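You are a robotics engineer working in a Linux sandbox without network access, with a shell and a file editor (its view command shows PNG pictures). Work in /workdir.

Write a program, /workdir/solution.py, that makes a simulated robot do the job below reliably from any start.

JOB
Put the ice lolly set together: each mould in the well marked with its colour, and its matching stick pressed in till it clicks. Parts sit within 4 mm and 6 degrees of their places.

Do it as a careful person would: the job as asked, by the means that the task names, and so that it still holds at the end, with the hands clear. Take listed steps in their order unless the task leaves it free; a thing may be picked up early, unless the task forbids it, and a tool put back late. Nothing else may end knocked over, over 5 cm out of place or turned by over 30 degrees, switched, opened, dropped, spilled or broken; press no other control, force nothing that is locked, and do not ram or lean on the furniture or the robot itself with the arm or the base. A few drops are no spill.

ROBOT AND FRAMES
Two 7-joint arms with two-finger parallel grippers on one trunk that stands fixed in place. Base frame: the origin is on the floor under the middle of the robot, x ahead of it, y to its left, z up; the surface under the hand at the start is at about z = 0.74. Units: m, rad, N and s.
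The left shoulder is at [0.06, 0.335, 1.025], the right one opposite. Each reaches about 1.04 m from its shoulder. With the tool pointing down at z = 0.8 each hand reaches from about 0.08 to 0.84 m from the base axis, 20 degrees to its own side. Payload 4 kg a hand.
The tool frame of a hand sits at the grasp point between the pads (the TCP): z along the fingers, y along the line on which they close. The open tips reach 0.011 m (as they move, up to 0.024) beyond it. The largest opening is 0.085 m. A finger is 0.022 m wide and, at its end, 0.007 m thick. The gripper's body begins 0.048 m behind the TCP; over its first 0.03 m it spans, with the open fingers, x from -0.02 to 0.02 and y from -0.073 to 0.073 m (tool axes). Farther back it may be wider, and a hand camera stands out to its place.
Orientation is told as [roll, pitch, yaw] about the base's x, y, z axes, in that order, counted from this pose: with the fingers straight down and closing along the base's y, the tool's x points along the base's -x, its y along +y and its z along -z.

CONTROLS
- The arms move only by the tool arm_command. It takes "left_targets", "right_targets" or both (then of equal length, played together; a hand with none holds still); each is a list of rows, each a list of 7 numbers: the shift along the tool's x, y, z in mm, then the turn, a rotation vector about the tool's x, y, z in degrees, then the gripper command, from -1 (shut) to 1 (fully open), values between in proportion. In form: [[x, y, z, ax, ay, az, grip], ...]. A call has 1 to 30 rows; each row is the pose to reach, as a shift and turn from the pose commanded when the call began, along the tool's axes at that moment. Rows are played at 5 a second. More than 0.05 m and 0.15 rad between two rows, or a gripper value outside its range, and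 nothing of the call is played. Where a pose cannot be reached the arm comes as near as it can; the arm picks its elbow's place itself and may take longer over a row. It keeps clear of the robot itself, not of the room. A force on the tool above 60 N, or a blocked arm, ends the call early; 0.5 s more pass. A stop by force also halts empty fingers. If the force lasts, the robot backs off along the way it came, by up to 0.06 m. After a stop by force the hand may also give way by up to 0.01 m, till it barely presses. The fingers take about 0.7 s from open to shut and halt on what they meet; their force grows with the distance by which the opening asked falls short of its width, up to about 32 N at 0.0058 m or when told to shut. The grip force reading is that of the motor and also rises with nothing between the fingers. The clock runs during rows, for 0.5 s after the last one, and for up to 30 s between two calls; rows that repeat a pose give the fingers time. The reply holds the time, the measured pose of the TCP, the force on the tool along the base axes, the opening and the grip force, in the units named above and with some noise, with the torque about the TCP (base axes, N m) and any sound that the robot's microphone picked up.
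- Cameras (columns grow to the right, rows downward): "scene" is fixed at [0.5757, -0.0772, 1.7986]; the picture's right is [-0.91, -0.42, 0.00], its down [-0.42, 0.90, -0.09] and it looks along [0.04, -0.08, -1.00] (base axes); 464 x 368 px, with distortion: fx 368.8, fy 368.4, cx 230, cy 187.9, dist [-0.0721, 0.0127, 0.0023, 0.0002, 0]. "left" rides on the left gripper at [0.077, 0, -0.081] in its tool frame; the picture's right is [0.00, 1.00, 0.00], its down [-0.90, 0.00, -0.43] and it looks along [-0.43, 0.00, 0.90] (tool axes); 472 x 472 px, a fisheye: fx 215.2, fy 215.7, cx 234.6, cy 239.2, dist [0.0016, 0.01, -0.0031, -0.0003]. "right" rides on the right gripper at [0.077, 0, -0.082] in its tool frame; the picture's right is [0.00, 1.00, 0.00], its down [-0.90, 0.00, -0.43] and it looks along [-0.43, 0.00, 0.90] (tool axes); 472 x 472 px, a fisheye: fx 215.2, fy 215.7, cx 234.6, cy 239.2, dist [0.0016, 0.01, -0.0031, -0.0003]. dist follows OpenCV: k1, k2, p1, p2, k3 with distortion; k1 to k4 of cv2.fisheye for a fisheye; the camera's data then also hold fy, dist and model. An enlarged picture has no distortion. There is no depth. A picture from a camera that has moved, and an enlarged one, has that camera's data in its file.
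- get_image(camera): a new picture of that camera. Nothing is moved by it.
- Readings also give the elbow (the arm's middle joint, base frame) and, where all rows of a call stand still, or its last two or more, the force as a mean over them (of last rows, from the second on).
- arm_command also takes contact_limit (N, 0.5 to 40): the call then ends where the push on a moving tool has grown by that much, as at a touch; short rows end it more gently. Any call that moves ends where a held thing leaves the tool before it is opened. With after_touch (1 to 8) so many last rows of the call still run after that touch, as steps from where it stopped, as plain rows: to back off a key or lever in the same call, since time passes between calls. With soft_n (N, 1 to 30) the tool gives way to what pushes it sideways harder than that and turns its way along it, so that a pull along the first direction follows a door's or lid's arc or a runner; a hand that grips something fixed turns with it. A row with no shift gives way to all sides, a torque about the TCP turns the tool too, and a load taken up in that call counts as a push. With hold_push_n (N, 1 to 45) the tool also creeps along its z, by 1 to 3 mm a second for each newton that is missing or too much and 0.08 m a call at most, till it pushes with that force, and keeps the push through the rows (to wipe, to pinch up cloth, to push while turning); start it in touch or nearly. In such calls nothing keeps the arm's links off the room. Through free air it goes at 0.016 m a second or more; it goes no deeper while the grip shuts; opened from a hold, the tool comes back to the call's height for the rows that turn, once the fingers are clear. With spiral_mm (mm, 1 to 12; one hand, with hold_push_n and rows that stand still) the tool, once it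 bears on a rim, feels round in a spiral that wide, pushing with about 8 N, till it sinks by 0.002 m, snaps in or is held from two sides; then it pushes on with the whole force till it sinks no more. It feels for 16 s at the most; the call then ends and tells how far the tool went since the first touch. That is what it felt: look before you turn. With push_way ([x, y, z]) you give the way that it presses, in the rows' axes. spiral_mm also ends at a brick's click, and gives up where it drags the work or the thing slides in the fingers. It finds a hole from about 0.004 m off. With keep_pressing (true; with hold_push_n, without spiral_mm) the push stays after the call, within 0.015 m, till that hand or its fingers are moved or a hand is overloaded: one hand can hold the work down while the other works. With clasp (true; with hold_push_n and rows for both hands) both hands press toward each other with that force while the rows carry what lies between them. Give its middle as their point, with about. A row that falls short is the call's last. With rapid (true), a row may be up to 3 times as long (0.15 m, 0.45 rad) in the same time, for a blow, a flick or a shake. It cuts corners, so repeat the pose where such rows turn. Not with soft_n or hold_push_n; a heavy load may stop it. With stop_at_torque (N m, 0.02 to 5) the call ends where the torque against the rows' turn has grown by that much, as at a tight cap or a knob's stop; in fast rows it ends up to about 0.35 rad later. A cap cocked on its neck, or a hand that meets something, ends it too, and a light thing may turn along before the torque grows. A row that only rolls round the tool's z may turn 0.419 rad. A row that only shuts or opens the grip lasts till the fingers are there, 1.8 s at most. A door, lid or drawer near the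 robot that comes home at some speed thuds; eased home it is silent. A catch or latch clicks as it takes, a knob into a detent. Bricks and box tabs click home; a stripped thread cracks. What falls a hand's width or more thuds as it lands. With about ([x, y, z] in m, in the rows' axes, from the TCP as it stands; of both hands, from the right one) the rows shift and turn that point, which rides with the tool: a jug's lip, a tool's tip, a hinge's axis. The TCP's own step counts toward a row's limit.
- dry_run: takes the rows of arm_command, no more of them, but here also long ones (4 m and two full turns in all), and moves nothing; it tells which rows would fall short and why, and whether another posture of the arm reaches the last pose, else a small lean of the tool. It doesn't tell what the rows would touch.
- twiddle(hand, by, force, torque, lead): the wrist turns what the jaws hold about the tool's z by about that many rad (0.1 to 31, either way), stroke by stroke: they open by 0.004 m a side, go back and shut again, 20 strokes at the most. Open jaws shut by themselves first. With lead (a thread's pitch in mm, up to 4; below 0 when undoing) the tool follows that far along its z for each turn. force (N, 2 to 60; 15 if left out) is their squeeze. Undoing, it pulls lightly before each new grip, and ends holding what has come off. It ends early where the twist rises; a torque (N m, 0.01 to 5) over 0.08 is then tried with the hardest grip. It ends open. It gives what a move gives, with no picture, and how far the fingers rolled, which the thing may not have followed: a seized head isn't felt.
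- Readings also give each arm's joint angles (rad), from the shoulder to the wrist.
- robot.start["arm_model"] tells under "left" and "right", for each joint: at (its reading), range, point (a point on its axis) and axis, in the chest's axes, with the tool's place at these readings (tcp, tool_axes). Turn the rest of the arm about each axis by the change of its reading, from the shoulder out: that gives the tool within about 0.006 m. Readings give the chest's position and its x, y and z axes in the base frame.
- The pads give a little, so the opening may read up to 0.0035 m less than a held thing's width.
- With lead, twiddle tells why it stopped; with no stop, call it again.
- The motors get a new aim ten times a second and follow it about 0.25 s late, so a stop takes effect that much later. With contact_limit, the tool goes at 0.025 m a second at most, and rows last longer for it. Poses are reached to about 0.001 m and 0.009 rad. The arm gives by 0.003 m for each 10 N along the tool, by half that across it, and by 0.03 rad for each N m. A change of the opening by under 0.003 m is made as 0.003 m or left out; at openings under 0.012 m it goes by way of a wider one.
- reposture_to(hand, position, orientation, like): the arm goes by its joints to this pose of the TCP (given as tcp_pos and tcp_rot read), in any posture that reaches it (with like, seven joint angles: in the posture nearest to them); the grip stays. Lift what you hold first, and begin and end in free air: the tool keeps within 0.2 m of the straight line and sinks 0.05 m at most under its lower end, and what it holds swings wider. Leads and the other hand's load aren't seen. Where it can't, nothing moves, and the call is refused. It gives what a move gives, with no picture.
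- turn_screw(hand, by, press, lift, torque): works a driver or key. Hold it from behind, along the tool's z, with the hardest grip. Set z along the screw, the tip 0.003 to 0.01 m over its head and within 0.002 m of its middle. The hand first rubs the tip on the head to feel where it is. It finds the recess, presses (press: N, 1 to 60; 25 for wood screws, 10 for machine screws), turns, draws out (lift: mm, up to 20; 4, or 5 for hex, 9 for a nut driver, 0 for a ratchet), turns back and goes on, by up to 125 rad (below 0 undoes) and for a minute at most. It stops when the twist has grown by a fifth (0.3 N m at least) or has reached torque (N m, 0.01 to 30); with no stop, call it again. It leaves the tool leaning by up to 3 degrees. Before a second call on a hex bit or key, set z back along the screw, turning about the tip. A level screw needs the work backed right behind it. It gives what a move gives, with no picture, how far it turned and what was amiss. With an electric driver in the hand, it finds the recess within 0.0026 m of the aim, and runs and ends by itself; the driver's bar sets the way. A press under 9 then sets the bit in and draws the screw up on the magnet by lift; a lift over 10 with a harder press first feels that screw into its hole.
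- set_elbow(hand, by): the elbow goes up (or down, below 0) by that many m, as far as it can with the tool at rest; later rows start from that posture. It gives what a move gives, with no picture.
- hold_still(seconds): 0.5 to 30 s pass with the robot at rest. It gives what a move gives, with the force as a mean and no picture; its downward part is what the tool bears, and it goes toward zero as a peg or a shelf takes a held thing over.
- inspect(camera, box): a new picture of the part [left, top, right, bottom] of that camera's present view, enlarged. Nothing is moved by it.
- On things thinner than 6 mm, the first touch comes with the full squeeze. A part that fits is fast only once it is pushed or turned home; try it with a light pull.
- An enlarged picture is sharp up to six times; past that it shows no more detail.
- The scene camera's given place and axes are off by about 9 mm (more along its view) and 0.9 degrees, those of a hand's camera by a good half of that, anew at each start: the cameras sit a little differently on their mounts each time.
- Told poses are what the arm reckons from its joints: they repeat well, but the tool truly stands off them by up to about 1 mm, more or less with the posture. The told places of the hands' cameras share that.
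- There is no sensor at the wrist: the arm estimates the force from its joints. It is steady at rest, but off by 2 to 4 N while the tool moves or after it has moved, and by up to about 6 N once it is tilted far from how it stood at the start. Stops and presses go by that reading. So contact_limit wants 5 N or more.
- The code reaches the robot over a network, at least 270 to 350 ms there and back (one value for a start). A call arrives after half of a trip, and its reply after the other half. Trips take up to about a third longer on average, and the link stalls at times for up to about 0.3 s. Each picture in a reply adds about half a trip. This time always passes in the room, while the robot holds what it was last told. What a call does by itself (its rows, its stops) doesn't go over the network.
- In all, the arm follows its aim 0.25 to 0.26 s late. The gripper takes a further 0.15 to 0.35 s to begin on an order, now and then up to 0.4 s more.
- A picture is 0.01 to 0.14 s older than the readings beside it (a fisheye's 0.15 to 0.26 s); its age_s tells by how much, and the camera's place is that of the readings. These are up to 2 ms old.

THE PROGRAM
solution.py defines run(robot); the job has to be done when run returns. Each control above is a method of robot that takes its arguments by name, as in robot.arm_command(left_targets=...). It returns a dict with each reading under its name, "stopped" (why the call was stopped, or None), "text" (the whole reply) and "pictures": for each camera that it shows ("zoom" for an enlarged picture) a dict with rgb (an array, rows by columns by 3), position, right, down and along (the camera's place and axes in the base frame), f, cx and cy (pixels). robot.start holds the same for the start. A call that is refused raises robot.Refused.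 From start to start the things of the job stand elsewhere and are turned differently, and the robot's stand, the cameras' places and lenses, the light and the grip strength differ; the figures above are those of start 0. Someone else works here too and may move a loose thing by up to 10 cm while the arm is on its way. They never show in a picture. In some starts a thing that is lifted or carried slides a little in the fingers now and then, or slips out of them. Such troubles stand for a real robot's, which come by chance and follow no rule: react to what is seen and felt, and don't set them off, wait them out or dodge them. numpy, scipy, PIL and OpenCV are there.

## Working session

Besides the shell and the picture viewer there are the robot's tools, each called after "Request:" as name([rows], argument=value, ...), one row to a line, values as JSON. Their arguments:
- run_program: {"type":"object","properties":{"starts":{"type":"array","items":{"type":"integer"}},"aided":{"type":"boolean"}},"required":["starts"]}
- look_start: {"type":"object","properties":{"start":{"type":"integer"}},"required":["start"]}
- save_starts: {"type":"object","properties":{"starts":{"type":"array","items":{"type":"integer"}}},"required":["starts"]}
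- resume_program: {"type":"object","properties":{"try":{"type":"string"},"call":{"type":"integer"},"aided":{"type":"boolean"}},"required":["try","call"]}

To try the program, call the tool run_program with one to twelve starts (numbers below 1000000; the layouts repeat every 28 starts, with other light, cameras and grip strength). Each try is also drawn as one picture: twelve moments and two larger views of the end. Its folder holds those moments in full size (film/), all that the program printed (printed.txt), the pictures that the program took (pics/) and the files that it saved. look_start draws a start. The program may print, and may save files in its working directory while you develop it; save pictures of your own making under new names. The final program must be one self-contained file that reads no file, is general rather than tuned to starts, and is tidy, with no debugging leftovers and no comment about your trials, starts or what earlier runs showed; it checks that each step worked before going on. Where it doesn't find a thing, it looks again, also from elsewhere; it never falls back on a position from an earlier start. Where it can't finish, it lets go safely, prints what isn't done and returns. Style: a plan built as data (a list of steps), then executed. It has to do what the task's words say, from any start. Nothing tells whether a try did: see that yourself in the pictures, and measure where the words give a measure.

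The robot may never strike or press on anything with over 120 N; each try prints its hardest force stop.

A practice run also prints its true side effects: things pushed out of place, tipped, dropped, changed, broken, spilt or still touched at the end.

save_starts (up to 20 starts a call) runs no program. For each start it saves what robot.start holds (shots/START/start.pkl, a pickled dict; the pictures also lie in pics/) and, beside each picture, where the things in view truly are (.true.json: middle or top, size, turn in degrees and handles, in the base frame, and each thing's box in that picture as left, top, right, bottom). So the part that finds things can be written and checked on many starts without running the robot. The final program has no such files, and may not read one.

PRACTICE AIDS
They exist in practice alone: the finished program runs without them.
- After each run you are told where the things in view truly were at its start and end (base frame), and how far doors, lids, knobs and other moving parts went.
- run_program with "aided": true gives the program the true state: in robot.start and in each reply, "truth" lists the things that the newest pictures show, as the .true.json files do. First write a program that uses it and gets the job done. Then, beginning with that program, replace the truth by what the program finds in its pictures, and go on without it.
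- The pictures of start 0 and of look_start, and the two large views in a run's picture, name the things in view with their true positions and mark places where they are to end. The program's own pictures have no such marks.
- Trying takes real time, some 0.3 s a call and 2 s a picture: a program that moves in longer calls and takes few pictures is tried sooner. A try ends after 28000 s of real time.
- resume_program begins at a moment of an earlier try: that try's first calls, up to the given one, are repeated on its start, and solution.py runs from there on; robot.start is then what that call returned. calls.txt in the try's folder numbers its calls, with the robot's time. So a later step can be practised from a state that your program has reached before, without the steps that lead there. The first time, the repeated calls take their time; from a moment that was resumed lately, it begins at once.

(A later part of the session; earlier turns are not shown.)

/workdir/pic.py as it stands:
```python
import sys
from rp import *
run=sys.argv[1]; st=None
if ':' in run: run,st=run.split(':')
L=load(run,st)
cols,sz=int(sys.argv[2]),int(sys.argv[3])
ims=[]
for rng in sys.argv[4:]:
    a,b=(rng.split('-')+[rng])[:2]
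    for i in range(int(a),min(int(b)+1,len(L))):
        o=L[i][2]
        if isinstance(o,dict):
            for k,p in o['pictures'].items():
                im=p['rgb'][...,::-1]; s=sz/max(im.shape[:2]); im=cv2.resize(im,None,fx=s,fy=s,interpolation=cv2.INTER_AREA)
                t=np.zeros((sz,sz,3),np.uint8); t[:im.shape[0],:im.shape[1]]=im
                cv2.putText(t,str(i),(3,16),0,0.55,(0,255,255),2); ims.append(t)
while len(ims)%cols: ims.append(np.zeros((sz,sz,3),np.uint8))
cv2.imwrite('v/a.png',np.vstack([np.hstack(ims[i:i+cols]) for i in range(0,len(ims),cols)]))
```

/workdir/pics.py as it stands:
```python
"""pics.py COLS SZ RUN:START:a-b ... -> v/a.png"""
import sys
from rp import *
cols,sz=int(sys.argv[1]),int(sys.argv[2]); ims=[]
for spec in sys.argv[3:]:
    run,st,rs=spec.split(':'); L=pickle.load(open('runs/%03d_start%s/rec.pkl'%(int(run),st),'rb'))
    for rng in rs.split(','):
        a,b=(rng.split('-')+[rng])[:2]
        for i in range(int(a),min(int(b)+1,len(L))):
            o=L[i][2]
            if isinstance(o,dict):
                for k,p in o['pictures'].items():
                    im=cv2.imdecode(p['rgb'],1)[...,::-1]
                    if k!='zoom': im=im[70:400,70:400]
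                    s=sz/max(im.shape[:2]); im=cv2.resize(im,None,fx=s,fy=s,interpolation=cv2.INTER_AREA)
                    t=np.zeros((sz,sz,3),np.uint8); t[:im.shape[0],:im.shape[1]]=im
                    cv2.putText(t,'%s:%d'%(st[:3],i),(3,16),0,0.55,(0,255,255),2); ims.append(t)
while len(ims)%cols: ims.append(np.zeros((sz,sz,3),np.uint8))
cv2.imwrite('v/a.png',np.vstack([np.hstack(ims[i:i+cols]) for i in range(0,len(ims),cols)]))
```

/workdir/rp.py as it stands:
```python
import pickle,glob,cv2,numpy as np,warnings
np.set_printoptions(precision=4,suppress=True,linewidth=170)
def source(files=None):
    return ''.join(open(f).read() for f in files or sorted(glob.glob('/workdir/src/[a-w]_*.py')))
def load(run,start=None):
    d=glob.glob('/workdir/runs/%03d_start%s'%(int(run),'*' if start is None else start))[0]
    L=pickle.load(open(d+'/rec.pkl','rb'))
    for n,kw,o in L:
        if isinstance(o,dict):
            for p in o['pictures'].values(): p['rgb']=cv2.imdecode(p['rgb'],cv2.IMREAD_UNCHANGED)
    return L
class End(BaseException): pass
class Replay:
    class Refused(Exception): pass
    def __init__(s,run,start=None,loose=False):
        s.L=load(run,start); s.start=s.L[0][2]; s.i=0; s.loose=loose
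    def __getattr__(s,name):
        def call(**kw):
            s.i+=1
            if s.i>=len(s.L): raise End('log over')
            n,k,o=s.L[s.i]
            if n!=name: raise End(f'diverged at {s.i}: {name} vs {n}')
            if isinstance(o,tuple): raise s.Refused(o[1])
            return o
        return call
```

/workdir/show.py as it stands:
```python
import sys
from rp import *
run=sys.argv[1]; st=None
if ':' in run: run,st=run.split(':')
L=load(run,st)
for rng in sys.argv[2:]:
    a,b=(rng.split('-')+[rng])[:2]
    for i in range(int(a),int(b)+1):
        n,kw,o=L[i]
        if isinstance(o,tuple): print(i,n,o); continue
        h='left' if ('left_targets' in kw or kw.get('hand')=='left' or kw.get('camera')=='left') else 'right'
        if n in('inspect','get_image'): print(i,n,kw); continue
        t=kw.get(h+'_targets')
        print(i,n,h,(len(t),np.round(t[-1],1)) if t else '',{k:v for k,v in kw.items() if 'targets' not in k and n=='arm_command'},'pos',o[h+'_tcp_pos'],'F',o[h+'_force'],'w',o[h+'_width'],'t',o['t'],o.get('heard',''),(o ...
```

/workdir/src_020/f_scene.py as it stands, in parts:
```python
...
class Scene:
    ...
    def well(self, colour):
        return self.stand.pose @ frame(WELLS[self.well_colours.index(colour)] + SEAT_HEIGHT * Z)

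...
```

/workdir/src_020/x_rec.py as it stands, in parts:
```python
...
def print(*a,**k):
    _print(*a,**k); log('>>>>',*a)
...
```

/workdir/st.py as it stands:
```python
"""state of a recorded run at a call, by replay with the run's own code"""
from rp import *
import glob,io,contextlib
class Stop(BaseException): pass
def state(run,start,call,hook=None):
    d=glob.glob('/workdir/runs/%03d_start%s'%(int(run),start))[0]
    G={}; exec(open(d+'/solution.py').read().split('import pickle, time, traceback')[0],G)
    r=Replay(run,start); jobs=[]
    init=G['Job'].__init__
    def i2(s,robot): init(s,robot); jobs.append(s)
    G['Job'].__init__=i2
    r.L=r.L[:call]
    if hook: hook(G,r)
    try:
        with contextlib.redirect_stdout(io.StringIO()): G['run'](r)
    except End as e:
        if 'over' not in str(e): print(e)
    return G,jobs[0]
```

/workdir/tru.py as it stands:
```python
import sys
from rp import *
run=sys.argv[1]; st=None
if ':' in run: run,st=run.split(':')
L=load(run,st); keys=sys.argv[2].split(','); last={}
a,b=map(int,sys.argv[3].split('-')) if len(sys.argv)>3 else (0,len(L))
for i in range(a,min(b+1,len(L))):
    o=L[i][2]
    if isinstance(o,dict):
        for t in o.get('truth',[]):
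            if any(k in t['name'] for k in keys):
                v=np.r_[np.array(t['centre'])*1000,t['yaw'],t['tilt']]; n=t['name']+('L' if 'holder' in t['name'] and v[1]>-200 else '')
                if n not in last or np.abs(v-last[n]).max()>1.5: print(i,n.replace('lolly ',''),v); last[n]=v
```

```bash
cd /workdir && python3 show.py 021:305480 650-720 | cut -c1-220 | head -90
```

```text
650 reposture_to left  {} pos [0.6097, 0.1248, 0.9562] F [-4.0, 0.2, -1.9] w 0.0389 t 1427.9  
651 arm_command left (7, array([-100. ,    0.5,   66.4,   -0. ,    0. ,   -0.3,   -0.1])) {} pos [0.6096, 0.1252, 0.8361] F [-3.4, 1.6, 0.0] w 0.0389 t 1430.2  
652 get_image {'camera': 'left'}
653 inspect {'camera': 'left', 'box': [176, 163, 300, 287]}
654 arm_command left (5, array([-24.6,  -0.7,  46.3,  -0.2,  -0.3,   0.3,  -0.1])) {} pos [0.5982, 0.1036, 0.7895] F [-4.5, 1.1, -1.3] w 0.0389 t 1433.3  
655 inspect {'camera': 'left', 'box': [166, 146, 313, 292]}
656 arm_command left (3, array([ 0.5, -0.1, 10.7,  0. , -0.1, -0.1, -0.1])) {} pos [0.5931, 0.0963, 0.7842] F [-3.7, 1.8, -1.5] w 0.0389 t 1435.2  
657 arm_command left (4, array([-0.1, -0.9, 35.4,  0. , -0.1, -0.1, -0.1])) {'contact_limit': 7} pos [0.5799, 0.07, 0.7645] F [-3.4, 1.5, -0.9] w 0.0389 t 1437.9  
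658 arm_command left (1, array([ 0.,  0.,  0.,  0.,  0.,  0., -1.])) {} pos [0.5801, 0.07, 0.7647] F [-3.4, 0.9, -0.5] w 0.0281 t 1439.4  
659 arm_command left (5, array([ 41.4,   0.4, -28. ,   0. ,   0. ,   0. ,  -1. ])) {'contact_limit': 15} pos [0.5794, 0.07, 0.8145] F [-3.5, 1.6, -0.9] w 0.0281 t 1442.6  
660 inspect {'camera': 'left', 'box': [150, 151, 331, 332]}
661 arm_command left (6, array([ 65.7,   0.8, -44. ,  -0.1,  -0. ,   0.1,  -1. ])) {} pos [0.5787, 0.07, 0.8936] F [-3.1, 0.9, -1.8] w 0.0281 t 1445.3  
662 arm_command left (19, array([ 85. ,  -4.6,  60.5,   3.6,  -1.4, -87.4,  -1. ])) {} pos [0.5333, -0.0172, 0.9298] F [-4.0, 0.8, -2.2] w 0.0281 t 1449.9  
663 arm_command left (1, array([0., 0., 0., 0., 0., 0., 0.])) {} pos [0.5335, -0.0171, 0.93] F [-3.9, 0.7, -2.1] w 0.0437 t 1451.4 thud 
664 arm_command left (1, array([ 0.,  0.,  0.,  0.,  0.,  0., -1.])) {} pos [0.5335, -0.017, 0.93] F [-4.0, 0.7, -2.0] w 0.0 t 1453.0  
665 arm_command left (4, array([  1.7,  31.4, -24.2,   0. ,   0. ,  -0. ,  -1. ])) {} pos [0.5338, -0.0175, 0.9691] F [-3.2, 0.3, -0.5] w 0.0 t 1454.7  
666 arm_command left (20, array([  9. , -29.4,   2. ,  33.1, -30.1,  77.4,  -1. ])) {} pos [0.5505, -0.0078, 0.9455] F [-0.4, 0.0, -1.0] w 0.0 t 1459.5  
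667 arm_command left (3, array([ 0.5, -0.7,  0.6,  0.2, -0.2,  0.2, -1. ])) {} pos [0.551, -0.0088, 0.9445] F [-0.3, 0.3, -0.3] w 0.0 t 1461.0  
668 get_image {'camera': 'left'}
669 arm_command left (13, array([ 80.8,  37.7,  17.5,   3.5, -29.6,  45.6,  -1. ])) {} pos [0.4848, -0.0713, 0.9438] F [1.8, 0.3, -1.0] w 0.0 t 1465.0  
670 arm_command left (3, array([ 0.1,  0.3,  0.7, -0.2, -0.1, -0.1, -1. ])) {} pos [0.4845, -0.0705, 0.9426] F [1.9, 0.1, -0.9] w 0.0 t 1466.6  
671 get_image {'camera': 'left'}
672 arm_command left (25, array([ -27.3,   -3.7,   11.1,  -15.6,    7.1, -116.4,   -1. ])) {} pos [0.5134, -0.0625, 0.9418] F [1.1, -0.7, -1.1] w 0.0 t 1473.0  
673 arm_command left (14, array([  7.1, -21.9,  -6.7,  -6.4,  -6.8, -62.6,  -1. ])) {} pos [0.5324, -0.0513, 0.9507] F [-0.6, 0.0, 0.1] w 0.0 t 1476.7  
674 reposture_to left  {} pos [0.5324, -0.0511, 0.951] F [-0.9, 0.1, -0.8] w 0.0 t 1478.9  
675 reposture_to left  {} pos [0.5328, -0.0509, 0.9511] F [0.1, 0.0, 0.1] w 0.0 t 1481.0  
676 arm_command left (3, array([-0.4, -0.1,  0.2, -0.1, -0.1,  0.1, -1. ])) {} pos [0.5325, -0.0511, 0.9511] F [0.0, 0.0, 0.2] w 0.0 t 1482.4  
677 get_image {'camera': 'left'}
678 arm_command left (25, array([ 171.9, -511.6, -109.3,   -4.9,    3. , -117.5,   -1. ])) {} pos [0.5003, 0.4899, 1.05] F [0.8, -0.2, 0.2] w 0.0 t 1491.7  
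679 arm_command left (13, array([213.6,  -9.7, -33.7,  -1.9,  -3.6, -57.4,  -1. ])) {} pos [0.3297, 0.6197, 1.0802] F [0.3, 0.4, -1.1] w 0.0 t 1495.1  
680 arm_command left (3, array([-0.4,  0.2,  0.2, -0.3,  0. ,  0.2, -1. ])) {} pos [0.3301, 0.6194, 1.0799] F [0.2, -0.4, -0.4] w 0.0 t 1496.5  
681 arm_command right (1, array([ 0. ,  0. ,  0. ,  0. ,  0. ,  0. , -0.1])) {} pos [0.3305, -0.6201, 1.0801] F [-1.3, 1.0, 1.7] w 0.0389 t 1498.0  
682 arm_command right (25, array([-257.8,  159.9,   86.7,    7.8,    2.8, -116.5,   -0.1])) {} pos [0.6312, -0.5453, 1.0193] F [-0.8, -0.5, 1.6] w 0.0389 t 1503.9  
683 arm_command right (15, array([-136.9, -169.8,   66.1,    9.4,    1.4,  -66.6,   -0.1])) {} pos [0.7863, -0.3929, 0.9522] F [-1.2, 0.6, 2.0] w 0.0389 t 1507.7  
684 arm_command right (6, array([-21.9,   0.3,  77.4,   0. ,   0.1,  -0.2,  -0.1])) {} pos [0.7864, -0.3926, 0.8722] F [0.4, -0.1, 1.5] w 0.0389 t 1509.8  
685 get_image {'camera': 'right'}
686 inspect {'camera': 'right', 'box': [170, 199, 306, 335]}
687 arm_command right (5, array([-5.8,  0.7, 59.5, -0.2, -0.1, -0.2, -0.1])) {} pos [0.7966, -0.3946, 0.8128] F [-0.2, 0.3, 1.8] w 0.0389 t 1512.8  
688 inspect {'camera': 'right', 'box': [157, 215, 322, 380]}
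689 arm_command right (3, array([ 0.6,  0.4,  8.5, -0.2,  0.2, -0.2, -0.1])) {} pos [0.7999, -0.396, 0.8047] F [-0.4, 0.0, 3.0] w 0.0389 t 1514.8  
690 arm_command right (4, array([-0.8, -0.3, 34.7,  0.1, -0.3, -0. , -0.1])) {'contact_limit': 7} pos [0.8082, -0.3981, 0.7715] F [-0.1, 0.6, 1.7] w 0.0389 t 1517.4  
691 arm_command right (1, array([ 0.,  0.,  0.,  0.,  0.,  0., -1.])) {} pos [0.8083, -0.3977, 0.7717] F [-0.1, 0.2, 1.2] w 0.0281 t 1518.8  
692 arm_command right (4, array([ 13.3,  -0.1, -48.2,   0. ,   0. ,   0. ,  -1. ])) {'contact_limit': 15} pos [0.808, -0.3978, 0.822] F [0.0, -0.1, 1.0] w 0.0281 t 1522.1  
693 inspect {'camera': 'right', 'box': [148, 247, 331, 430]}
694 arm_command right (6, array([ 21.7,   0.3, -77.2,   0. ,   0.1,   0. ,  -1. ])) {} pos [0.8076, -0.3983, 0.9017] F [-0.1, 0.8, 1.4] w 0.0281 t 1524.8  
695 arm_command right (25, array([-483. , -549.8, -132. ,   19.1,    0. ,  -67.9,   -1. ])) {} pos [0.4391, 0.2482, 0.9004] F [1.2, 0.3, 1.7] w 0.0281 t 1530.7  
696 arm_command right (2, array([  7.2, -26.7,   1.7,   0.9,  -0. ,  -2.8,  -1. ])) {} pos [0.4206, 0.268, 0.9011] F [0.7, 1.6, 1.7] w 0.0281 t 1531.9  
697 arm_command right (6, array([-21.5,  -0.3,  77.4,   0.1,  -0. ,  -0.1,  -1. ])) {} pos [0.4203, 0.2687, 0.8307] F [0.1, -0.2, 1.9] w 0.0 t 1533.5 thud stopped in row 4 (right hand): the held thing left the tool; the 
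698 hold_still right  {} pos [0.4204, 0.2687, 0.8308] F [0.8, 0.5, 1.8] w 0.0 t 1535.3  
699 arm_command right (7, array([  32.5,   -0.3, -114.9,   -0.1,   -0. ,   -0.1,   -1. ])) {} pos [0.4194, 0.2686, 0.95] F [1.7, 0.5, 1.1] w 0.0 t 1537.6  
700 arm_command right (25, array([-324.3,  418.4, -164.7,  -20.7,    0.7,  115.5,   -1. ])) {} pos [0.6132, -0.2466, 1.0188] F [-0.2, 1.2, 2.5] w 0.0 t 1543.5  
701 arm_command right (25, array([175.9, 366.5, -66.5,  -6. ,   1.8, 116.2,  -1. ])) {} pos [0.3938, -0.5909, 1.0722] F [-0.6, 0.6, 0.6] w 0.0 t 1549.3  
702 arm_command right (6, array([ 66.4, -21.5, -10.8,  -1.3,  -1.4,  24.4,  -1. ])) {} pos [0.3298, -0.6198, 1.0799] F [0.4, 1.2, 1.2] w 0.0 t 1551.4  
703 arm_command right (3, array([-0.3, -0.1, -0.1,  0.1, -0.1, -0.4, -1. ])) {} pos [0.33, -0.6198, 1.0797] F [0.6, 1.4, 1.2] w 0.0 t 1552.9  
704 arm_command left (24, array([  62.3, -422.6,  128.1,   -5.5,   11.5,  107.5,   -1. ])) {} pos [0.4078, 0.2011, 0.9452] F [0.8, 1.0, -0.5] w 0.0 t 1558.6  
705 reposture_to left  {} pos [0.4084, 0.2015, 0.9448] F [0.6, 0.5, -0.4] w 0.0 t 1560.3  
706 reposture_to left  {} pos [0.4084, 0.2015, 0.9445] F [0.4, -0.2, -0.4] w 0.0 t 1562.0  
707 arm_command left (3, array([ 0.3,  0. , -0.5, -0.2, -0.1, -0.1, -1. ])) {} pos [0.4086, 0.2013, 0.9449] F [-0.1, 0.1, -0.1] w 0.0 t 1563.5  
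708 get_image {'camera': 'left'}
709 arm_command left (13, array([ 81.4,  37. ,  18.2,   3.6, -29.7,  45.4,  -1. ])) {} pos [0.4455, 0.2855, 0.944] F [-1.9, 0.3, -0.7] w 0.0 t 1567.5  
710 reposture_to left  {} pos [0.4459, 0.2847, 0.9436] F [-0.6, 0.9, -0.9] w 0.0 t 1569.8  
711 arm_command left (3, array([-0.1, -0.1,  0.6, -0.3, -0.1, -0.1, -1. ])) {} pos [0.4454, 0.2848, 0.9426] F [-1.2, -0.3, -0.4] w 0.0 t 1571.3  
712 get_image {'camera': 'left'}
713 arm_command left (15, array([-30.5,  48.7,  10.9,  23.4,  -0. ,  63.5,  -1. ])) {} pos [0.4576, 0.2271, 0.9428] F [-0.5, 0.2, 2.4] w 0.0 t 1575.7  
714 arm_command left (3, array([-0.6, -0.1, -0.1,  0.1,  0.1, -0.1, -1. ])) {} pos [0.4567, 0.2273, 0.9432] F [-1.4, 0.8, 1.7] w 0.0 t 1577.1  
715 get_image {'camera': 'left'}
716 arm_command left (1, array([ 0. ,  0. ,  0. ,  0. ,  0. ,  0. , -0.1])) {} pos [0.4567, 0.2273, 0.9432] F [-1.4, 0.8, 1.9] w 0.0389 t 1580.0  
717 arm_command left (24, array([ -50.5,   60.4,  -22.2,   11.4,   37.1, -100.3,   -0.1])) {} pos [0.3963, 0.1871, 0.9816] F [1.8, -1.2, 0.8] w 0.0389 t 1585.6  
718 reposture_to left  {} pos [0.3967, 0.187, 0.9813] F [2.2, -1.3, 1.0] w 0.0389 t 1587.6  
719 reposture_to left  {} pos [0.3967, 0.1866, 0.9813] F [2.7, -0.5, 0.0] w 0.0389 t 1589.4  
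720 arm_command left (7, array([-63. ,   3.1, 101.8,  -0. ,  -0.1,  -0. ,  -0.1])) {} pos [0.3971, 0.1871, 0.8614] F [1.1, 0.2, 1.3] w 0.0389 t 1591.7  
```

```bash
cd /workdir && cat > dbg.py <<'EOF'
import sys
from st import *
run,start,call=sys.argv[1],sys.argv[2],int(sys.argv[3])
G,job=state(run,start,call)
sc=job.scene
np.set_printoptions(precision=3,suppress=True,linewidth=160)
for p in sc.parts.values():
    if p.pose is None: print(p,'None'); continue
    o=G['inverse'](sc.well(p.colour))@p.pose
    print(p,'seated' if p.seated else '',(o[:3,3]*1000).round(1),'axis',o[:3,2],'yaw',np.degrees(G['heading'](o)).round(1))
EOF
grep -n ">>>>\|HOOK" runs/021_start305480/log.txt | sed -n 1,60p | cut -c1-160; python3 dbg.py 21 305480 679; python3 tru.py 021:305480 "orange,yellow,green,red,blue,purple" 600-680 | tail -20; python3 pic.py 021:305480 3 472 668-677
```

```text
36:[187] >>>> seat mould green: the green mould slipped out of the fingers
105:[369] >>>> seat stick purple: the purple stick slipped out of the fingers
194:[601] HOOK move orange stick [-0.0821285  -0.00553727]
197:[606] >>>> seat stick orange: the orange stick is not where it was
216:[662] HOOK drop orange stick [ 0.5333 -0.0172  0.9298]
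217:[664] >>>> seat stick orange: the orange stick slipped out of the fingers
219:[677] >>>> seat stick orange: the orange mould is not in its well
227:[698] >>>> seat stick red: the red stick slipped out of the fingers
245:[819] >>>> seat mould orange: there is no way to bring the orange mould to its place
246:[819] >>>> seat mould orange: there is no way to bring the orange mould to its place
247:[819] >>>> seat stick orange: the orange mould is not in its well
250:[894] >>>> seat mould orange: there is no way to bring the orange mould to its place
251:[894] >>>> seat mould orange: there is no way to bring the orange mould to its place
252:[894] >>>> seat stick orange: the orange mould is not in its well
254:[913] >>>> Not in place: orange mould, orange stick.
diverged at 221: reposture_to vs arm_command
purple mould seated [0. 0. 0.] axis [-0. -0.  1.] yaw -0.0
blue mould seated [0. 0. 0.] axis [-0. -0.  1.] yaw -0.0
green mould None
yellow mould  [-207.  -196.8   -2.4] axis [-0.001 -0.013  1.   ] yaw 7.1
orange mould  [-316.4  -40.3   -1.8] axis [ 0.012 -0.005  1.   ] yaw -10.5
red mould  [230.8 -85.9  -2.1] axis [ 0.002 -0.006  1.   ] yaw 82.3
purple stick  [ -73.1 -413.7  -71. ] axis [ 0.525 -0.806 -0.274] yaw 33.0
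blue stick  [-234.4   83.1  -70.7] axis [-0.904  0.32  -0.284] yaw -109.6
green stick  [-101.   213.7  -70.2] axis [ 0.26  -0.925 -0.277] yaw 15.7
yellow stick  [-315.2 -290.7  -69.3] axis [ 0.165 -0.945 -0.284] yaw 9.6
orange stick  [-126.1 -416.1  -69.9] axis [ 0.849  0.456 -0.268] yaw 118.2
red stick  [-315.   104.9  -70.2] axis [-0.933 -0.217 -0.289] yaw -77.0
600 purple mould [ 385. -155.  786.  154.    0.]
600 red stick [ 777. -390.  760.   77.  106.]
600 orange stick [784. 192. 760. -88. 106.]
600 yellow stick [413. -95. 819. -25.   0.]
600 green stick [ 520. -220.  819.  154.    0.]
600 blue stick [ 452. -187.  819.  -26.    0.]
600 purple stick [ 385. -155.  819.  -26.    0.]
631 orange stick [784. 192. 811. -88. 106.]
633 orange stick [784. 192. 889. -88. 106.]
634 orange stick [563.  36. 890. 154. 105.]
635 orange stick [555.  32. 891. 150. 106.]
636 orange stick [554.  32. 811. 150. 106.]
639 orange stick [555.  31. 768. 150. 106.]
640 orange stick [556.  30. 760. 150. 106.]
659 orange stick [556.  29. 810. 149. 106.]
661 orange stick [555.  29. 889. 149. 106.]
662 orange stick [ 537.  -58.  907. -125.   70.]
663 orange mould [ 480. -130.  787.  -26.   14.]
663 orange stick [ 522.  -66.  772. -116.   57.]
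664 orange stick [ 529.  -42.  763. -104.   68.]
```

View /workdir/v/a.png

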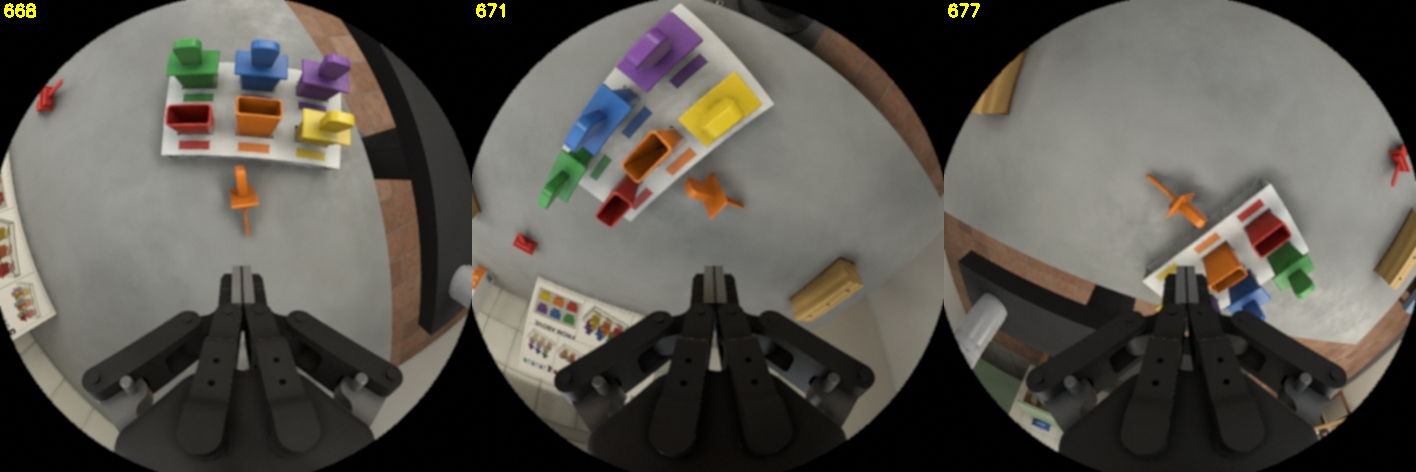

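```bash
cd /workdir && grep -n ">>>>\|HOOK" runs/021_start399177/log.txt | cut -c1-150 | head -24; python3 tru.py 021:399177 "purple,blue,green" 320-345 | tail -8; python3 tru.py 021:399177 "mould,stick" 826-845 | tail -6;  python3 tru.py 021:435980 "mould,stick" 652-675 | tail -6; python3 pics.py 3 472 021:399177:329-342,021:399177:832-846,021:435980:659-672
```

```text
51:[211] HOOK drop yellow mould [ 0.4642 -0.4568  0.9574]
52:[213] >>>> seat mould yellow: the yellow mould slipped out of the fingers
100:[327] HOOK drop purple stick [ 0.6293 -0.2827  0.9648]
101:[329] >>>> seat stick purple: the purple stick slipped out of the fingers
108:[498] >>>> seat stick purple: the purple mould is not in its well
126:[538] HOOK drop blue stick [ 0.5215 -0.3423  0.9439]
127:[540] >>>> seat stick blue: the blue stick slipped out of the fingers
185:[830] HOOK drop yellow stick [ 0.6079 -0.3416  1.0496]
186:[832] >>>> seat stick yellow: the yellow stick slipped out of the fingers
196:[1034] >>>> seat stick yellow: the yellow mould is not in its well
260:[1538] >>>> seat mould purple: the purple mould is nowhere to be seen
261:[1538] >>>> seat mould yellow: the yellow mould is nowhere to be seen
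262:[1538] >>>> seat mould purple: the purple mould is nowhere to be seen
263:[1538] >>>> seat mould yellow: the yellow mould is nowhere to be seen
264:[1538] >>>> seat stick purple: the purple mould is not in its well
265:[1538] >>>> seat stick yellow: the yellow mould is not in its well
268:[1606] >>>> seat mould purple: the purple mould is nowhere to be seen
269:[1606] >>>> seat mould yellow: the yellow mould is nowhere to be seen
270:[1606] >>>> seat mould purple: the purple mould is nowhere to be seen
271:[1606] >>>> seat mould yellow: the yellow mould is nowhere to be seen
272:[1606] >>>> seat stick purple: the purple mould is not in its well
273:[1606] >>>> seat stick yellow: the yellow mould is not in its well
275:[1623] >>>> Not in place: purple mould, yellow mould, purple stick, yellow stick.
320 green stick [ 785. -727.  760. -103.  106.]
320 blue stick [ 791. -535.  760.   74.  106.]
320 purple stick [590. -58. 760. -22. 106.]
323 purple stick [591. -58. 810. -21. 106.]
325 purple stick [590. -58. 890. -21. 106.]
326 purple stick [ 628. -199.  906. -145.   43.]
327 purple stick [ 637. -263.  928.  159.    0.]
328 purple stick [ 636. -262.  820.  159.    1.]
828 yellow stick [447. 245. 889. -50. 106.]
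829 yellow stick [ 534. -134.  945. -153.   57.]
830 yellow stick [ 614. -325. 1007.  159.    0.]
830 stick holder [ 610. -680.  772.  -90.    0.]
831 yellow mould [ 609. -323.  790.  -21.   13.]
831 yellow stick [ 603. -321.  823.  159.   13.]
655 red stick [ 598.    4.  890. -120.  106.]
656 red stick [ 490. -210.  910. -163.   20.]
657 red stick [ 487. -254.  930.  178.    0.]
658 red mould [ 487. -257.  787.   -2.    8.]
658 red stick [ 487. -263.  829.  178.    8.]
663 stick holder [ 560. -680.  772.  -90.    0.]Traceback (most recent call last):
  File "/workdir/pics.py", line 6, in <module>
    run,st,rs=spec.split(':'); L=pickle.load(open('runs/%03d_start%s/rec.pkl'%(int(run),st),'rb'))
    ^^^^^^^^^
ValueError: too many values to unpack (expected 3)
```

View /workdir/v/a.png

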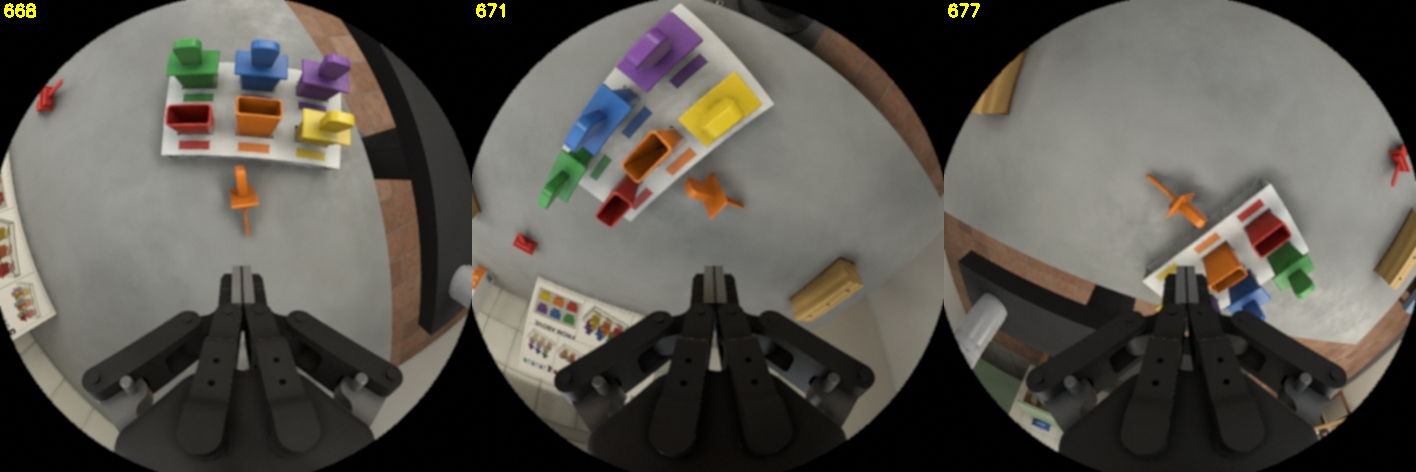

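```bash
cd /workdir && python3 pics.py 3 472 021:399177:329-342 021:399177:832-846 021:435980:659-672; sed -n 98,110p runs/021_start399177/log.txt | cut -c1-170
```

```text
[324] MOVE purple stick True right 28/-75 seat [ 0.636 -0.262] 2.0508 684.8000
[324] travel 1 9 [0.81979615 0.89980129 0.96478293 0.96478293]
[327] HOOK drop purple stick [ 0.6293 -0.2827  0.9648]
[329] >>>> seat stick purple: the purple stick slipped out of the fingers
[341] stand seen 2.56 agree 0.83 bare 0.00 d [ 0.  -0.2  0.3] r [-0. -0.  0.] 3
[351] stand seen 2.18 agree 0.94 bare 0.01 d [-0.2 -0.   0.1] r [-0.  -0.  -0.2] 3
[412] stand seen 2.20 agree 0.98 bare 0.00 d [ 0.1 -0.1  0.8] r [ 0.  -0.   0.1] 4
[422] stand seen 1.92 agree 0.96 bare 0.01 d [ 0.3  0.4 -0.2] r [ 0.  0. -0.] 3
[486] stand seen 2.37 agree 0.97 bare 0.00 d [-0.4 -0.2  0. ] r [0.1 0.  0.1] 4
[498] stand seen 2.13 agree 0.92 bare 0.01 d [ 0.   0.  -0.1] r [ 0.   0.  -0.1] 3
[498] >>>> seat stick purple: the purple mould is not in its well
[498] MOVE blue stick False right 58/130 table [ 0.47 -0.47] 5.6036 1186.7000
[503] measure blue stick seen 0.31 agree 0.97 bare 0.00 d [-0.9  1.4  0.2] r [-0.2  0.   0.5]
```

View /workdir/v/a.png

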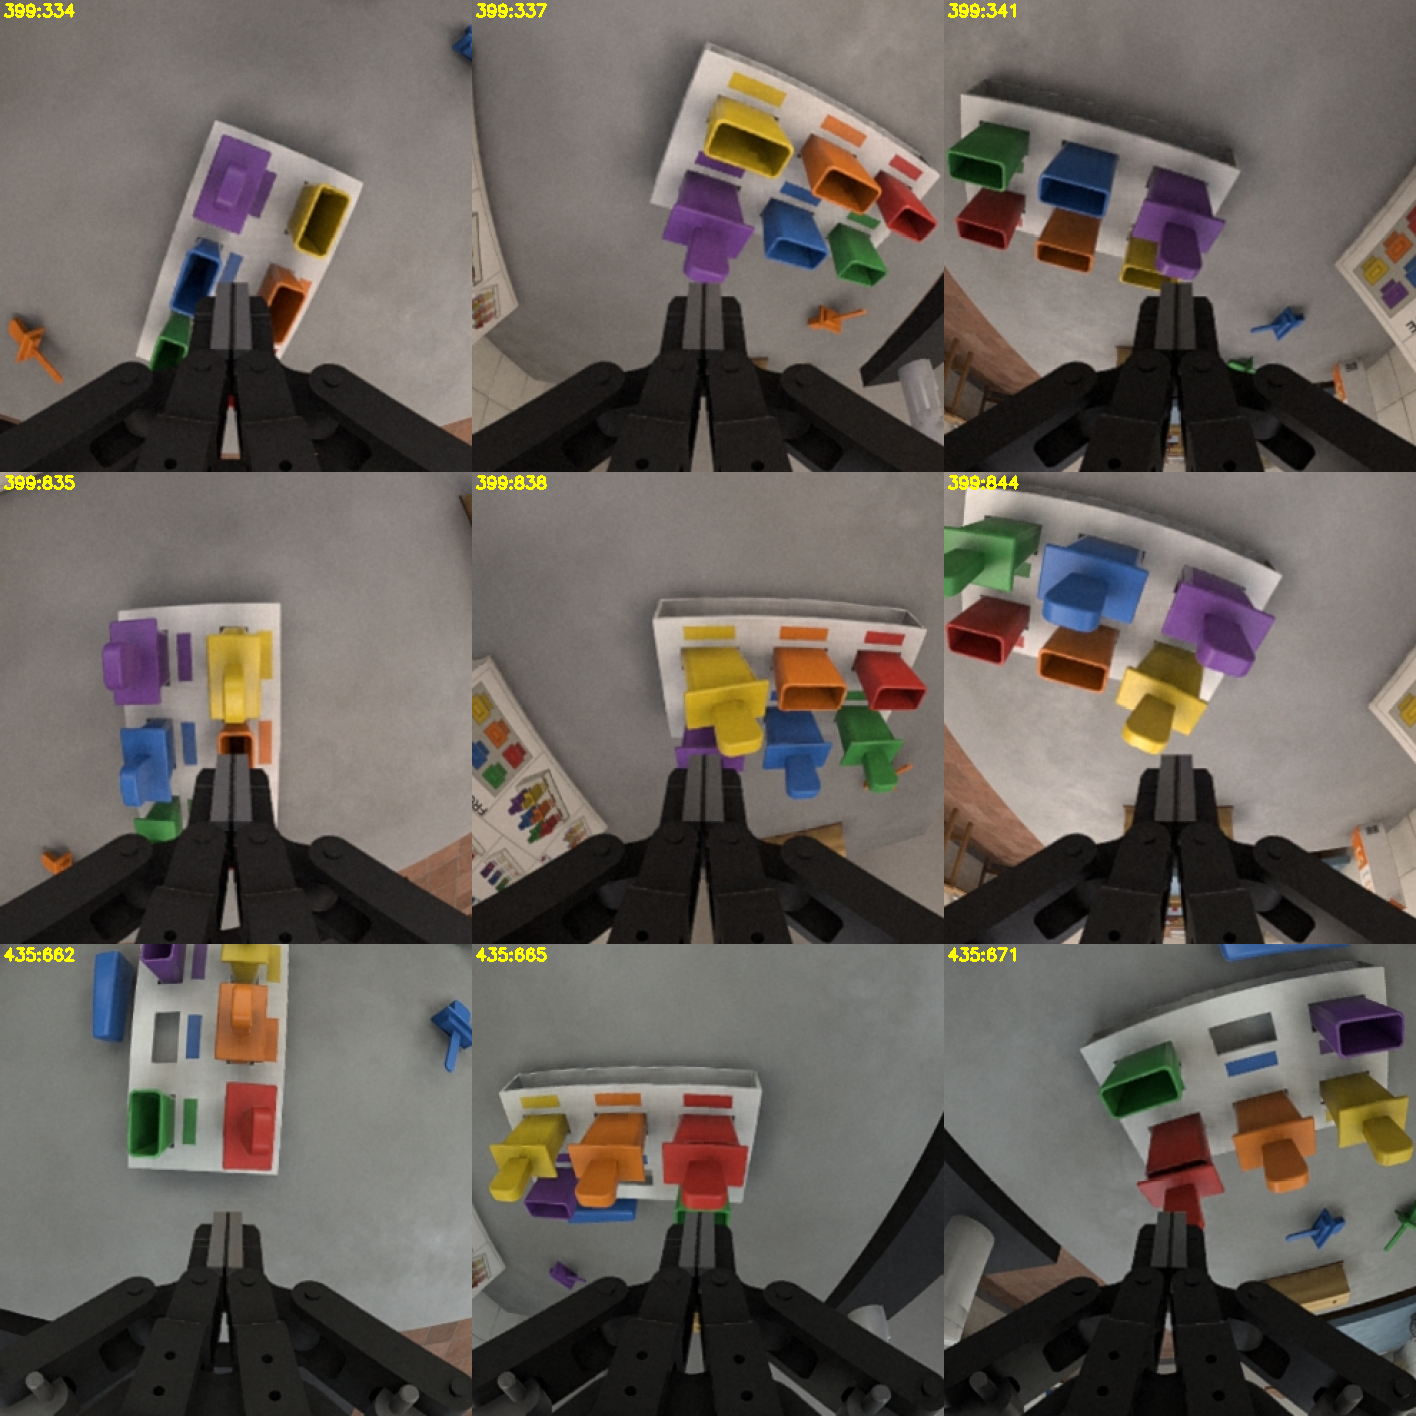

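```bash
cd /workdir
python3 -c "import mujoco" 2>&1 | tail -1; cat t9.py | head -50; python3 show.py 021:399177 328-329 831-832 | cut -c1-200; python3 show.py 021:435980 658-659 | cut -c1-200; time python3 mc.py 200 | cut -c1-170
```

```text
from rp import *
exec(source())
import json,time,sys
def world(s):
    seen=[]; things=[]
    for c in ['scene','left','right']:
        for t in json.load(open(f'/workdir/shots/{s}/pics/000_{c}.true.json'))['things']:
            if (t['name'],t['centre']) in seen: continue
            seen.append((t['name'],t['centre'])); n=t['name'].split(); R=turn(np.radians(t['yaw'])*Z)@turn(np.radians(t['tilt'])*X); c0=np.array(t['centre'])
            if n[-1]=='stand': things.append(Thing('stand','',level(*c0[:2],np.radians(t['yaw']))))
            elif n[-1]=='holder': things.append(Thing('holder','wood',level(*c0[:2],np.radians(t['yaw']))))
            elif n[-1]=='mould': things.append(Thing('mould',n[0],frame(c0+R@[0,0,.0425],R)))
            elif n[-1]=='stick':
                P=frame(c0+R@[0,0,.010],R)
                if t['tilt']==106: P=frame([*P[:2,3],TABLE+.0173],turn(np.radians(t['yaw'])*Z)@RESTS['stick'][0][:3,:3])
                things.append(Thing('stick',n[0],P))
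    return things
COLS=['green','blue','purple','red','orange','yellow']
class Sc:
    def __init__(s,th): s.things=th; s.stand=[t for t in th if t.kind=='stand'][0]
    def obstacles(s,without=None): return [TABLE_TOP,*ROOM]+[b for t in s.things if t is not without for b in t.boxes()]
    def seat(s,p): return s.stand.pose@frame(WELLS[COLS.index(p.colour)]+SEAT_HEIGHT*Z)
class R:
    def __init__(s,i): s.start=pickle.load(open(f'shots/{i}/start.pkl','rb'))
def gname(g):
    z=g.grasp[:3,2]; t=np.degrees(np.arccos(-z[2]))*np.sign(g.grasp[2,0]+1e-9); return '%.0f/%.0f'%(g.width*1000,t)+('' if np.allclose(g.aim,g.grasp) else 's%.0f'%np.degrees(gap(g.aim,g.grasp)[1]))
if __name__=='__main__':
  for kind in RESTS:
    for g in grips_for(kind)[::2]:
        c=clearance(np.array([backed(g.aim,d) for d in (0,.01,.02,.03)]),hand_boxes(g.opening),SOLIDS[kind]).min()
        if c<0.001: print('own',kind,gname(g),round(c*1000,1))
  for s in map(int,sys.argv[1:]):
    th=world(s); sc=Sc(th); b=Body(R(s)); pl=Planner(Pilot(b,sc),sc); t0=time.time(); out=[]
    far=sc.stand.pose[0,1]>0
    order=[('mould',c) for c in COLOURS]+[('stick',c) for c in (COLOURS if far else COLOURS[3:]+COLOURS[:3])]
    for k,c in order:
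        p=[t for t in th if t.kind==k and t.colour==c]
        if not p:
            th.append(Thing(k,c,sc.seat(Thing(k,c)))); out.append('?'); continue
        p=p[0]; o=c[0]+':'
        for i in range(4):
            m=pl.next_move(p)
            if m is None: o+='NONE'; break
            if i==0: o+='%.1f'%pl.last_cost
            if k=='stick' and (m.grip.cost>1.3 or pl.last_cost>6) or k=='mould' and m.place!='seat' or m.grip.cost>0.3: o+=m.hand[0].upper()+gname(m.grip)+{'seat':'','rim':'^','table':'_'}[m.place]
            p.pose=m.pose
            if m.place=='seat': break
        p.pose=sc.seat(p); out.append(o)
    print(s,'h%d'%sum(t.kind=='holder' for t in th),' '.join(out),'%.0fs'%(time.time()-t0),flush=True)
328 arm_command right (1, array([0., 0., 0., 0., 0., 0., 0.])) {} pos [0.6294, -0.2823, 0.9649] F [-3.3, 1.3, 1.0] w 0.0429 t 698.3 snap 
329 arm_command right (1, array([ 0.,  0.,  0.,  0.,  0.,  0., -1.])) {} pos [0.6294, -0.2823, 0.9649] F [-3.3, 1.3, 1.0] w 0.0 t 700.1  
831 arm_command right (1, array([0., 0., 0., 0., 0., 0., 0.])) {} pos [0.608, -0.3412, 1.0498] F [-3.4, 1.2, 0.5] w 0.0437 t 2009.3 thud 
832 arm_command right (1, array([ 0.,  0.,  0.,  0.,  0.,  0., -1.])) {} pos [0.608, -0.3413, 1.0497] F [-3.3, 1.2, 0.6] w 0.0 t 2011.4  
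658 arm_command right (1, array([0., 0., 0., 0., 0., 0., 0.])) {} pos [0.4863, -0.2714, 0.9731] F [-1.5, -1.7, 1.5] w 0.0437 t 1408.8 thud 
659 arm_command right (1, array([ 0.,  0.,  0.,  0.,  0.,  0., -1.])) {} pos [0.4863, -0.2714, 0.973] F [-1.5, -1.8, 1.4] w 0.0 t 1410.9  
mould 88 of 89
stick 110 of 111
93 L9 k11 stick xy [ 0.6  -0.75] up [ 0.   1.  -0.3] near 11 holder: NONE 0s
120 L8 k3 mould xy [ 0.68 -0.15] up [ 0.  0. -1.] near 26 stand: PUSHr[0.1s] NONE 0s
real	2m15.102s
user	4m14.661s
sys	0m9.898s
```

```bash
cd /workdir && which gcc cc clang tcc g++ rustc go; python3 -c "import numba" 2>&1 | tail -1; cat rp.py | head -50; cat sl.py dr.py | head -70
```

```text
ModuleNotFoundError: No module named 'numba'
import pickle,glob,cv2,numpy as np,warnings
np.set_printoptions(precision=4,suppress=True,linewidth=170)
def source(files=None):
    return ''.join(open(f).read() for f in files or sorted(glob.glob('/workdir/src/[a-w]_*.py')))
def load(run,start=None):
    d=glob.glob('/workdir/runs/%03d_start%s'%(int(run),'*' if start is None else start))[0]
    L=pickle.load(open(d+'/rec.pkl','rb'))
    for n,kw,o in L:
        if isinstance(o,dict):
            for p in o['pictures'].values(): p['rgb']=cv2.imdecode(p['rgb'],cv2.IMREAD_UNCHANGED)
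    return L
class End(BaseException): pass
class Replay:
    class Refused(Exception): pass
    def __init__(s,run,start=None,loose=False):
        s.L=load(run,start); s.start=s.L[0][2]; s.i=0; s.loose=loose
    def __getattr__(s,name):
        def call(**kw):
            s.i+=1
            if s.i>=len(s.L): raise End('log over')
            n,k,o=s.L[s.i]
            if n!=name: raise End(f'diverged at {s.i}: {name} vs {n}')
            if isinstance(o,tuple): raise s.Refused(o[1])
            return o
        return call
"""sl.py RUN..: all slips: time since grip, height, speed"""
import sys,pickle,glob,numpy as np
for r in sys.argv[1:]:
  for d in sorted(glob.glob('runs/%03d_start*'%int(r))):
    
    try: L=pickle.load(open(d+'/rec.pkl','rb'))
    except Exception: continue
    held={}; n_g=0; out=[]; ff=[]
    for i,(n,kw,o) in enumerate(L):
        if not isinstance(o,dict) or 'left_tcp_pos' not in o: continue
        for h in ('left','right'):
            f,w=o[h+'_finger_force'],o[h+'_width']
            if f>10 and w>0.004:
                if h not in held: held[h]=(i,o['t'],np.array(o[h+'_tcp_pos']),w,f); n_g+=1; ff.append(f)
            elif h in held:
                j,t,p,w0,f0=held.pop(h)
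                if w<0.002: out.append('   call %d (+%d) dt %.1f w %.0f f %.0f dz %.3f dist %.3f %s'%(i,i-j,o['t']-t,1000*w0,f0,o[h+'_tcp_pos'][2]-p[2],np.linalg.norm(o[h+'_tcp_pos']-p),n))
    print(d[5:],'grips',n_g,'force %.0f'%np.median(ff or [0]),'slips',len(out)); [print(x) for x in out]
"""dr.py RUN..: aided drops: where released, how high, where it came to rest"""
import sys,pickle,glob,numpy as np
np.set_printoptions(precision=3,suppress=True)
for r in sys.argv[1:]:
  for d in sorted(glob.glob('runs/%03d_start*'%int(r))):
    try: L=pickle.load(open(d+'/rec.pkl','rb'))
    except Exception: continue
    log=open(d+'/log.txt').read().split('\n')
    for l in log:
        if 'slipped' not in l: continue
        i=int(l[1:l.index(']')]); col,kind=l.split('the ')[1].split()[:2]
        j=i
        while not isinstance(L[j][2],dict) or 'left_tcp_pos' not in L[j][2]: j-=1
        o=L[j][2]; h='left' if o['left_width']<0.002 else 'right'; p=np.array(o[h+'_tcp_pos'])
        seen=[t for n,kw,q in L[i:i+25] if isinstance(q,dict) for t in q.get('truth',[]) if t['name']=='%s lolly %s'%(col,kind)]
        if seen:
            c=np.array(seen[min(3,len(seen)-1)]['centre']); print(d[5:],i,kind,'tcp',p,'rest',c,'tilt',seen[-1]['tilt'],'ran %.3f'%np.linalg.norm((c-p)[:2]))
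        else: print(d[5:],i,kind,'tcp',p)which: no gcc in (/usr/local/sbin:/usr/local/bin:/usr/sbin:/usr/bin:/sbin:/bin)
which: no cc in (/usr/local/sbin:/usr/local/bin:/usr/sbin:/usr/bin:/sbin:/bin)
which: no clang in (/usr/local/sbin:/usr/local/bin:/usr/sbin:/usr/bin:/sbin:/bin)
which: no tcc in (/usr/local/sbin:/usr/local/bin:/usr/sbin:/usr/bin:/sbin:/bin)
which: no g++ in (/usr/local/sbin:/usr/local/bin:/usr/sbin:/usr/bin:/sbin:/bin)
which: no rustc in (/usr/local/sbin:/usr/local/bin:/usr/sbin:/usr/bin:/sbin:/bin)
which: no go in (/usr/local/sbin:/usr/local/bin:/usr/sbin:/usr/bin:/sbin:/bin)
```

```bash
cd /workdir && ls runs | sed 's/_start.*//' | sort | uniq -c | tail -12; python3 sl.py 14 15 16 17 18 19 20 2>/dev/null | grep -v "slips 0" | cut -c1-110 | head -120
```

```text
      2 010
      1 011
      2 012
      1 013
      6 014
      1 015
     10 016
     12 017
     12 018
      1 019
     12 020
     12 021
014_start7 grips 18 force 30 slips 2
   call 630 (+86) dt 269.6 w 12 f 30 dz 0.250 dist 0.469 arm_command
   call 742 (+1) dt 1.7 w 12 f 30 dz 0.025 dist 0.025 arm_command
016_start13 grips 17 force 29 slips 2
   call 116 (+3) dt 5.2 w 26 f 29 dz 0.136 dist 0.136 arm_command
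   call 480 (+3) dt 5.6 w 28 f 29 dz 0.165 dist 0.165 arm_command
016_start14 grips 18 force 43 slips 2
   call 380 (+3) dt 5.8 w 12 f 43 dz 0.133 dist 0.133 arm_command
   call 484 (+1) dt 2.5 w 28 f 43 dz 0.046 dist 0.046 arm_command
016_start6 grips 19 force 27 slips 4
   call 293 (+1) dt 2.6 w 28 f 27 dz 0.049 dist 0.049 arm_command
   call 462 (+1) dt 2.6 w 28 f 27 dz 0.046 dist 0.046 arm_command
   call 886 (+1) dt 2.9 w 28 f 26 dz 0.050 dist 0.050 arm_command
   call 1109 (+1) dt 3.1 w 28 f 26 dz 0.050 dist 0.050 arm_command
017_start164802 grips 26 force 36 slips 8
   call 342 (+1) dt 2.0 w 28 f 35 dz 0.031 dist 0.031 arm_command
   call 378 (+4) dt 8.4 w 28 f 35 dz 0.178 dist 0.184 arm_command
   call 443 (+4) dt 8.5 w 28 f 36 dz 0.224 dist 0.224 arm_command
   call 505 (+3) dt 5.4 w 12 f 36 dz 0.130 dist 0.130 arm_command
   call 527 (+1) dt 2.2 w 28 f 36 dz 0.036 dist 0.036 arm_command
   call 551 (+3) dt 5.6 w 28 f 36 dz 0.153 dist 0.153 arm_command
   call 602 (+1) dt 2.0 w 28 f 36 dz 0.034 dist 0.034 arm_command
   call 716 (+4) dt 9.1 w 28 f 36 dz 0.232 dist 0.242 arm_command
017_start192159 grips 15 force 44 slips 2
   call 378 (+3) dt 5.1 w 28 f 44 dz 0.118 dist 0.118 arm_command
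   call 547 (+4) dt 11.6 w 28 f 44 dz 0.217 dist 0.298 arm_command
017_start219516 grips 18 force 22 slips 1
   call 361 (+3) dt 5.9 w 12 f 23 dz 0.170 dist 0.170 arm_command
017_start28017 grips 16 force 27 slips 1
   call 237 (+1) dt 1.9 w 26 f 27 dz 0.029 dist 0.029 arm_command
017_start8 grips 18 force 20 slips 1
   call 159 (+4) dt 9.2 w 26 f 20 dz 0.166 dist 0.198 arm_command
017_start82731 grips 17 force 21 slips 1
   call 381 (+4) dt 11.1 w 28 f 20 dz 0.224 dist 0.244 arm_command
018_start290619 grips 24 force 34 slips 5
   call 313 (+4) dt 10.7 w 28 f 34 dz 0.314 dist 0.329 arm_command
   call 338 (+6) dt 16.0 w 12 f 34 dz 0.092 dist 0.533 arm_command
   call 448 (+1) dt 2.3 w 28 f 34 dz 0.040 dist 0.040 arm_command
   call 476 (+4) dt 9.9 w 28 f 34 dz 0.201 dist 0.242 arm_command
   call 573 (+4) dt 9.0 w 28 f 34 dz 0.215 dist 0.227 arm_command
018_start455258 grips 14 force 42 slips 1
   call 394 (+4) dt 10.2 w 28 f 42 dz 0.167 dist 0.490 arm_command
018_start459802 grips 18 force 38 slips 2
   call 419 (+3) dt 6.3 w 12 f 38 dz 0.172 dist 0.172 arm_command
   call 451 (+10) dt 21.2 w 12 f 38 dz 0.021 dist 0.462 arm_command
018_start471541 grips 19 force 33 slips 3
   call 248 (+3) dt 5.6 w 26 f 33 dz 0.170 dist 0.170 arm_command
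   call 444 (+1) dt 2.8 w 28 f 32 dz 0.050 dist 0.050 arm_command
   call 582 (+4) dt 12.0 w 28 f 33 dz 0.261 dist 0.452 arm_command
018_start863531 grips 17 force 45 slips 1
   call 510 (+4) dt 9.3 w 28 f 45 dz 0.184 dist 0.196 arm_command
018_start975421 grips 19 force 31 slips 1
   call 370 (+3) dt 5.3 w 28 f 31 dz 0.117 dist 0.117 arm_command
018_start97963 grips 16 force 30 slips 1
   call 421 (+3) dt 6.1 w 28 f 30 dz 0.170 dist 0.170 arm_command
020_start192261 grips 20 force 43 slips 2
   call 499 (+3) dt 5.9 w 28 f 43 dz 0.130 dist 0.130 arm_command
   call 592 (+3) dt 5.9 w 28 f 42 dz 0.131 dist 0.131 arm_command
020_start280256 grips 21 force 44 slips 2
   call 357 (+3) dt 5.4 w 28 f 44 dz 0.130 dist 0.130 arm_command
   call 485 (+4) dt 7.8 w 28 f 44 dz 0.145 dist 0.152 arm_command
020_start479598 grips 17 force 22 slips 2
   call 497 (+3) dt 5.4 w 28 f 22 dz 0.131 dist 0.131 arm_command
   call 568 (+3) dt 6.2 w 58 f 22 dz 0.171 dist 0.171 arm_command
020_start749190 grips 18 force 39 slips 2
   call 428 (+1) dt 2.7 w 28 f 39 dz 0.050 dist 0.050 arm_command
   call 636 (+4) dt 9.1 w 28 f 38 dz 0.131 dist 0.316 arm_command
```

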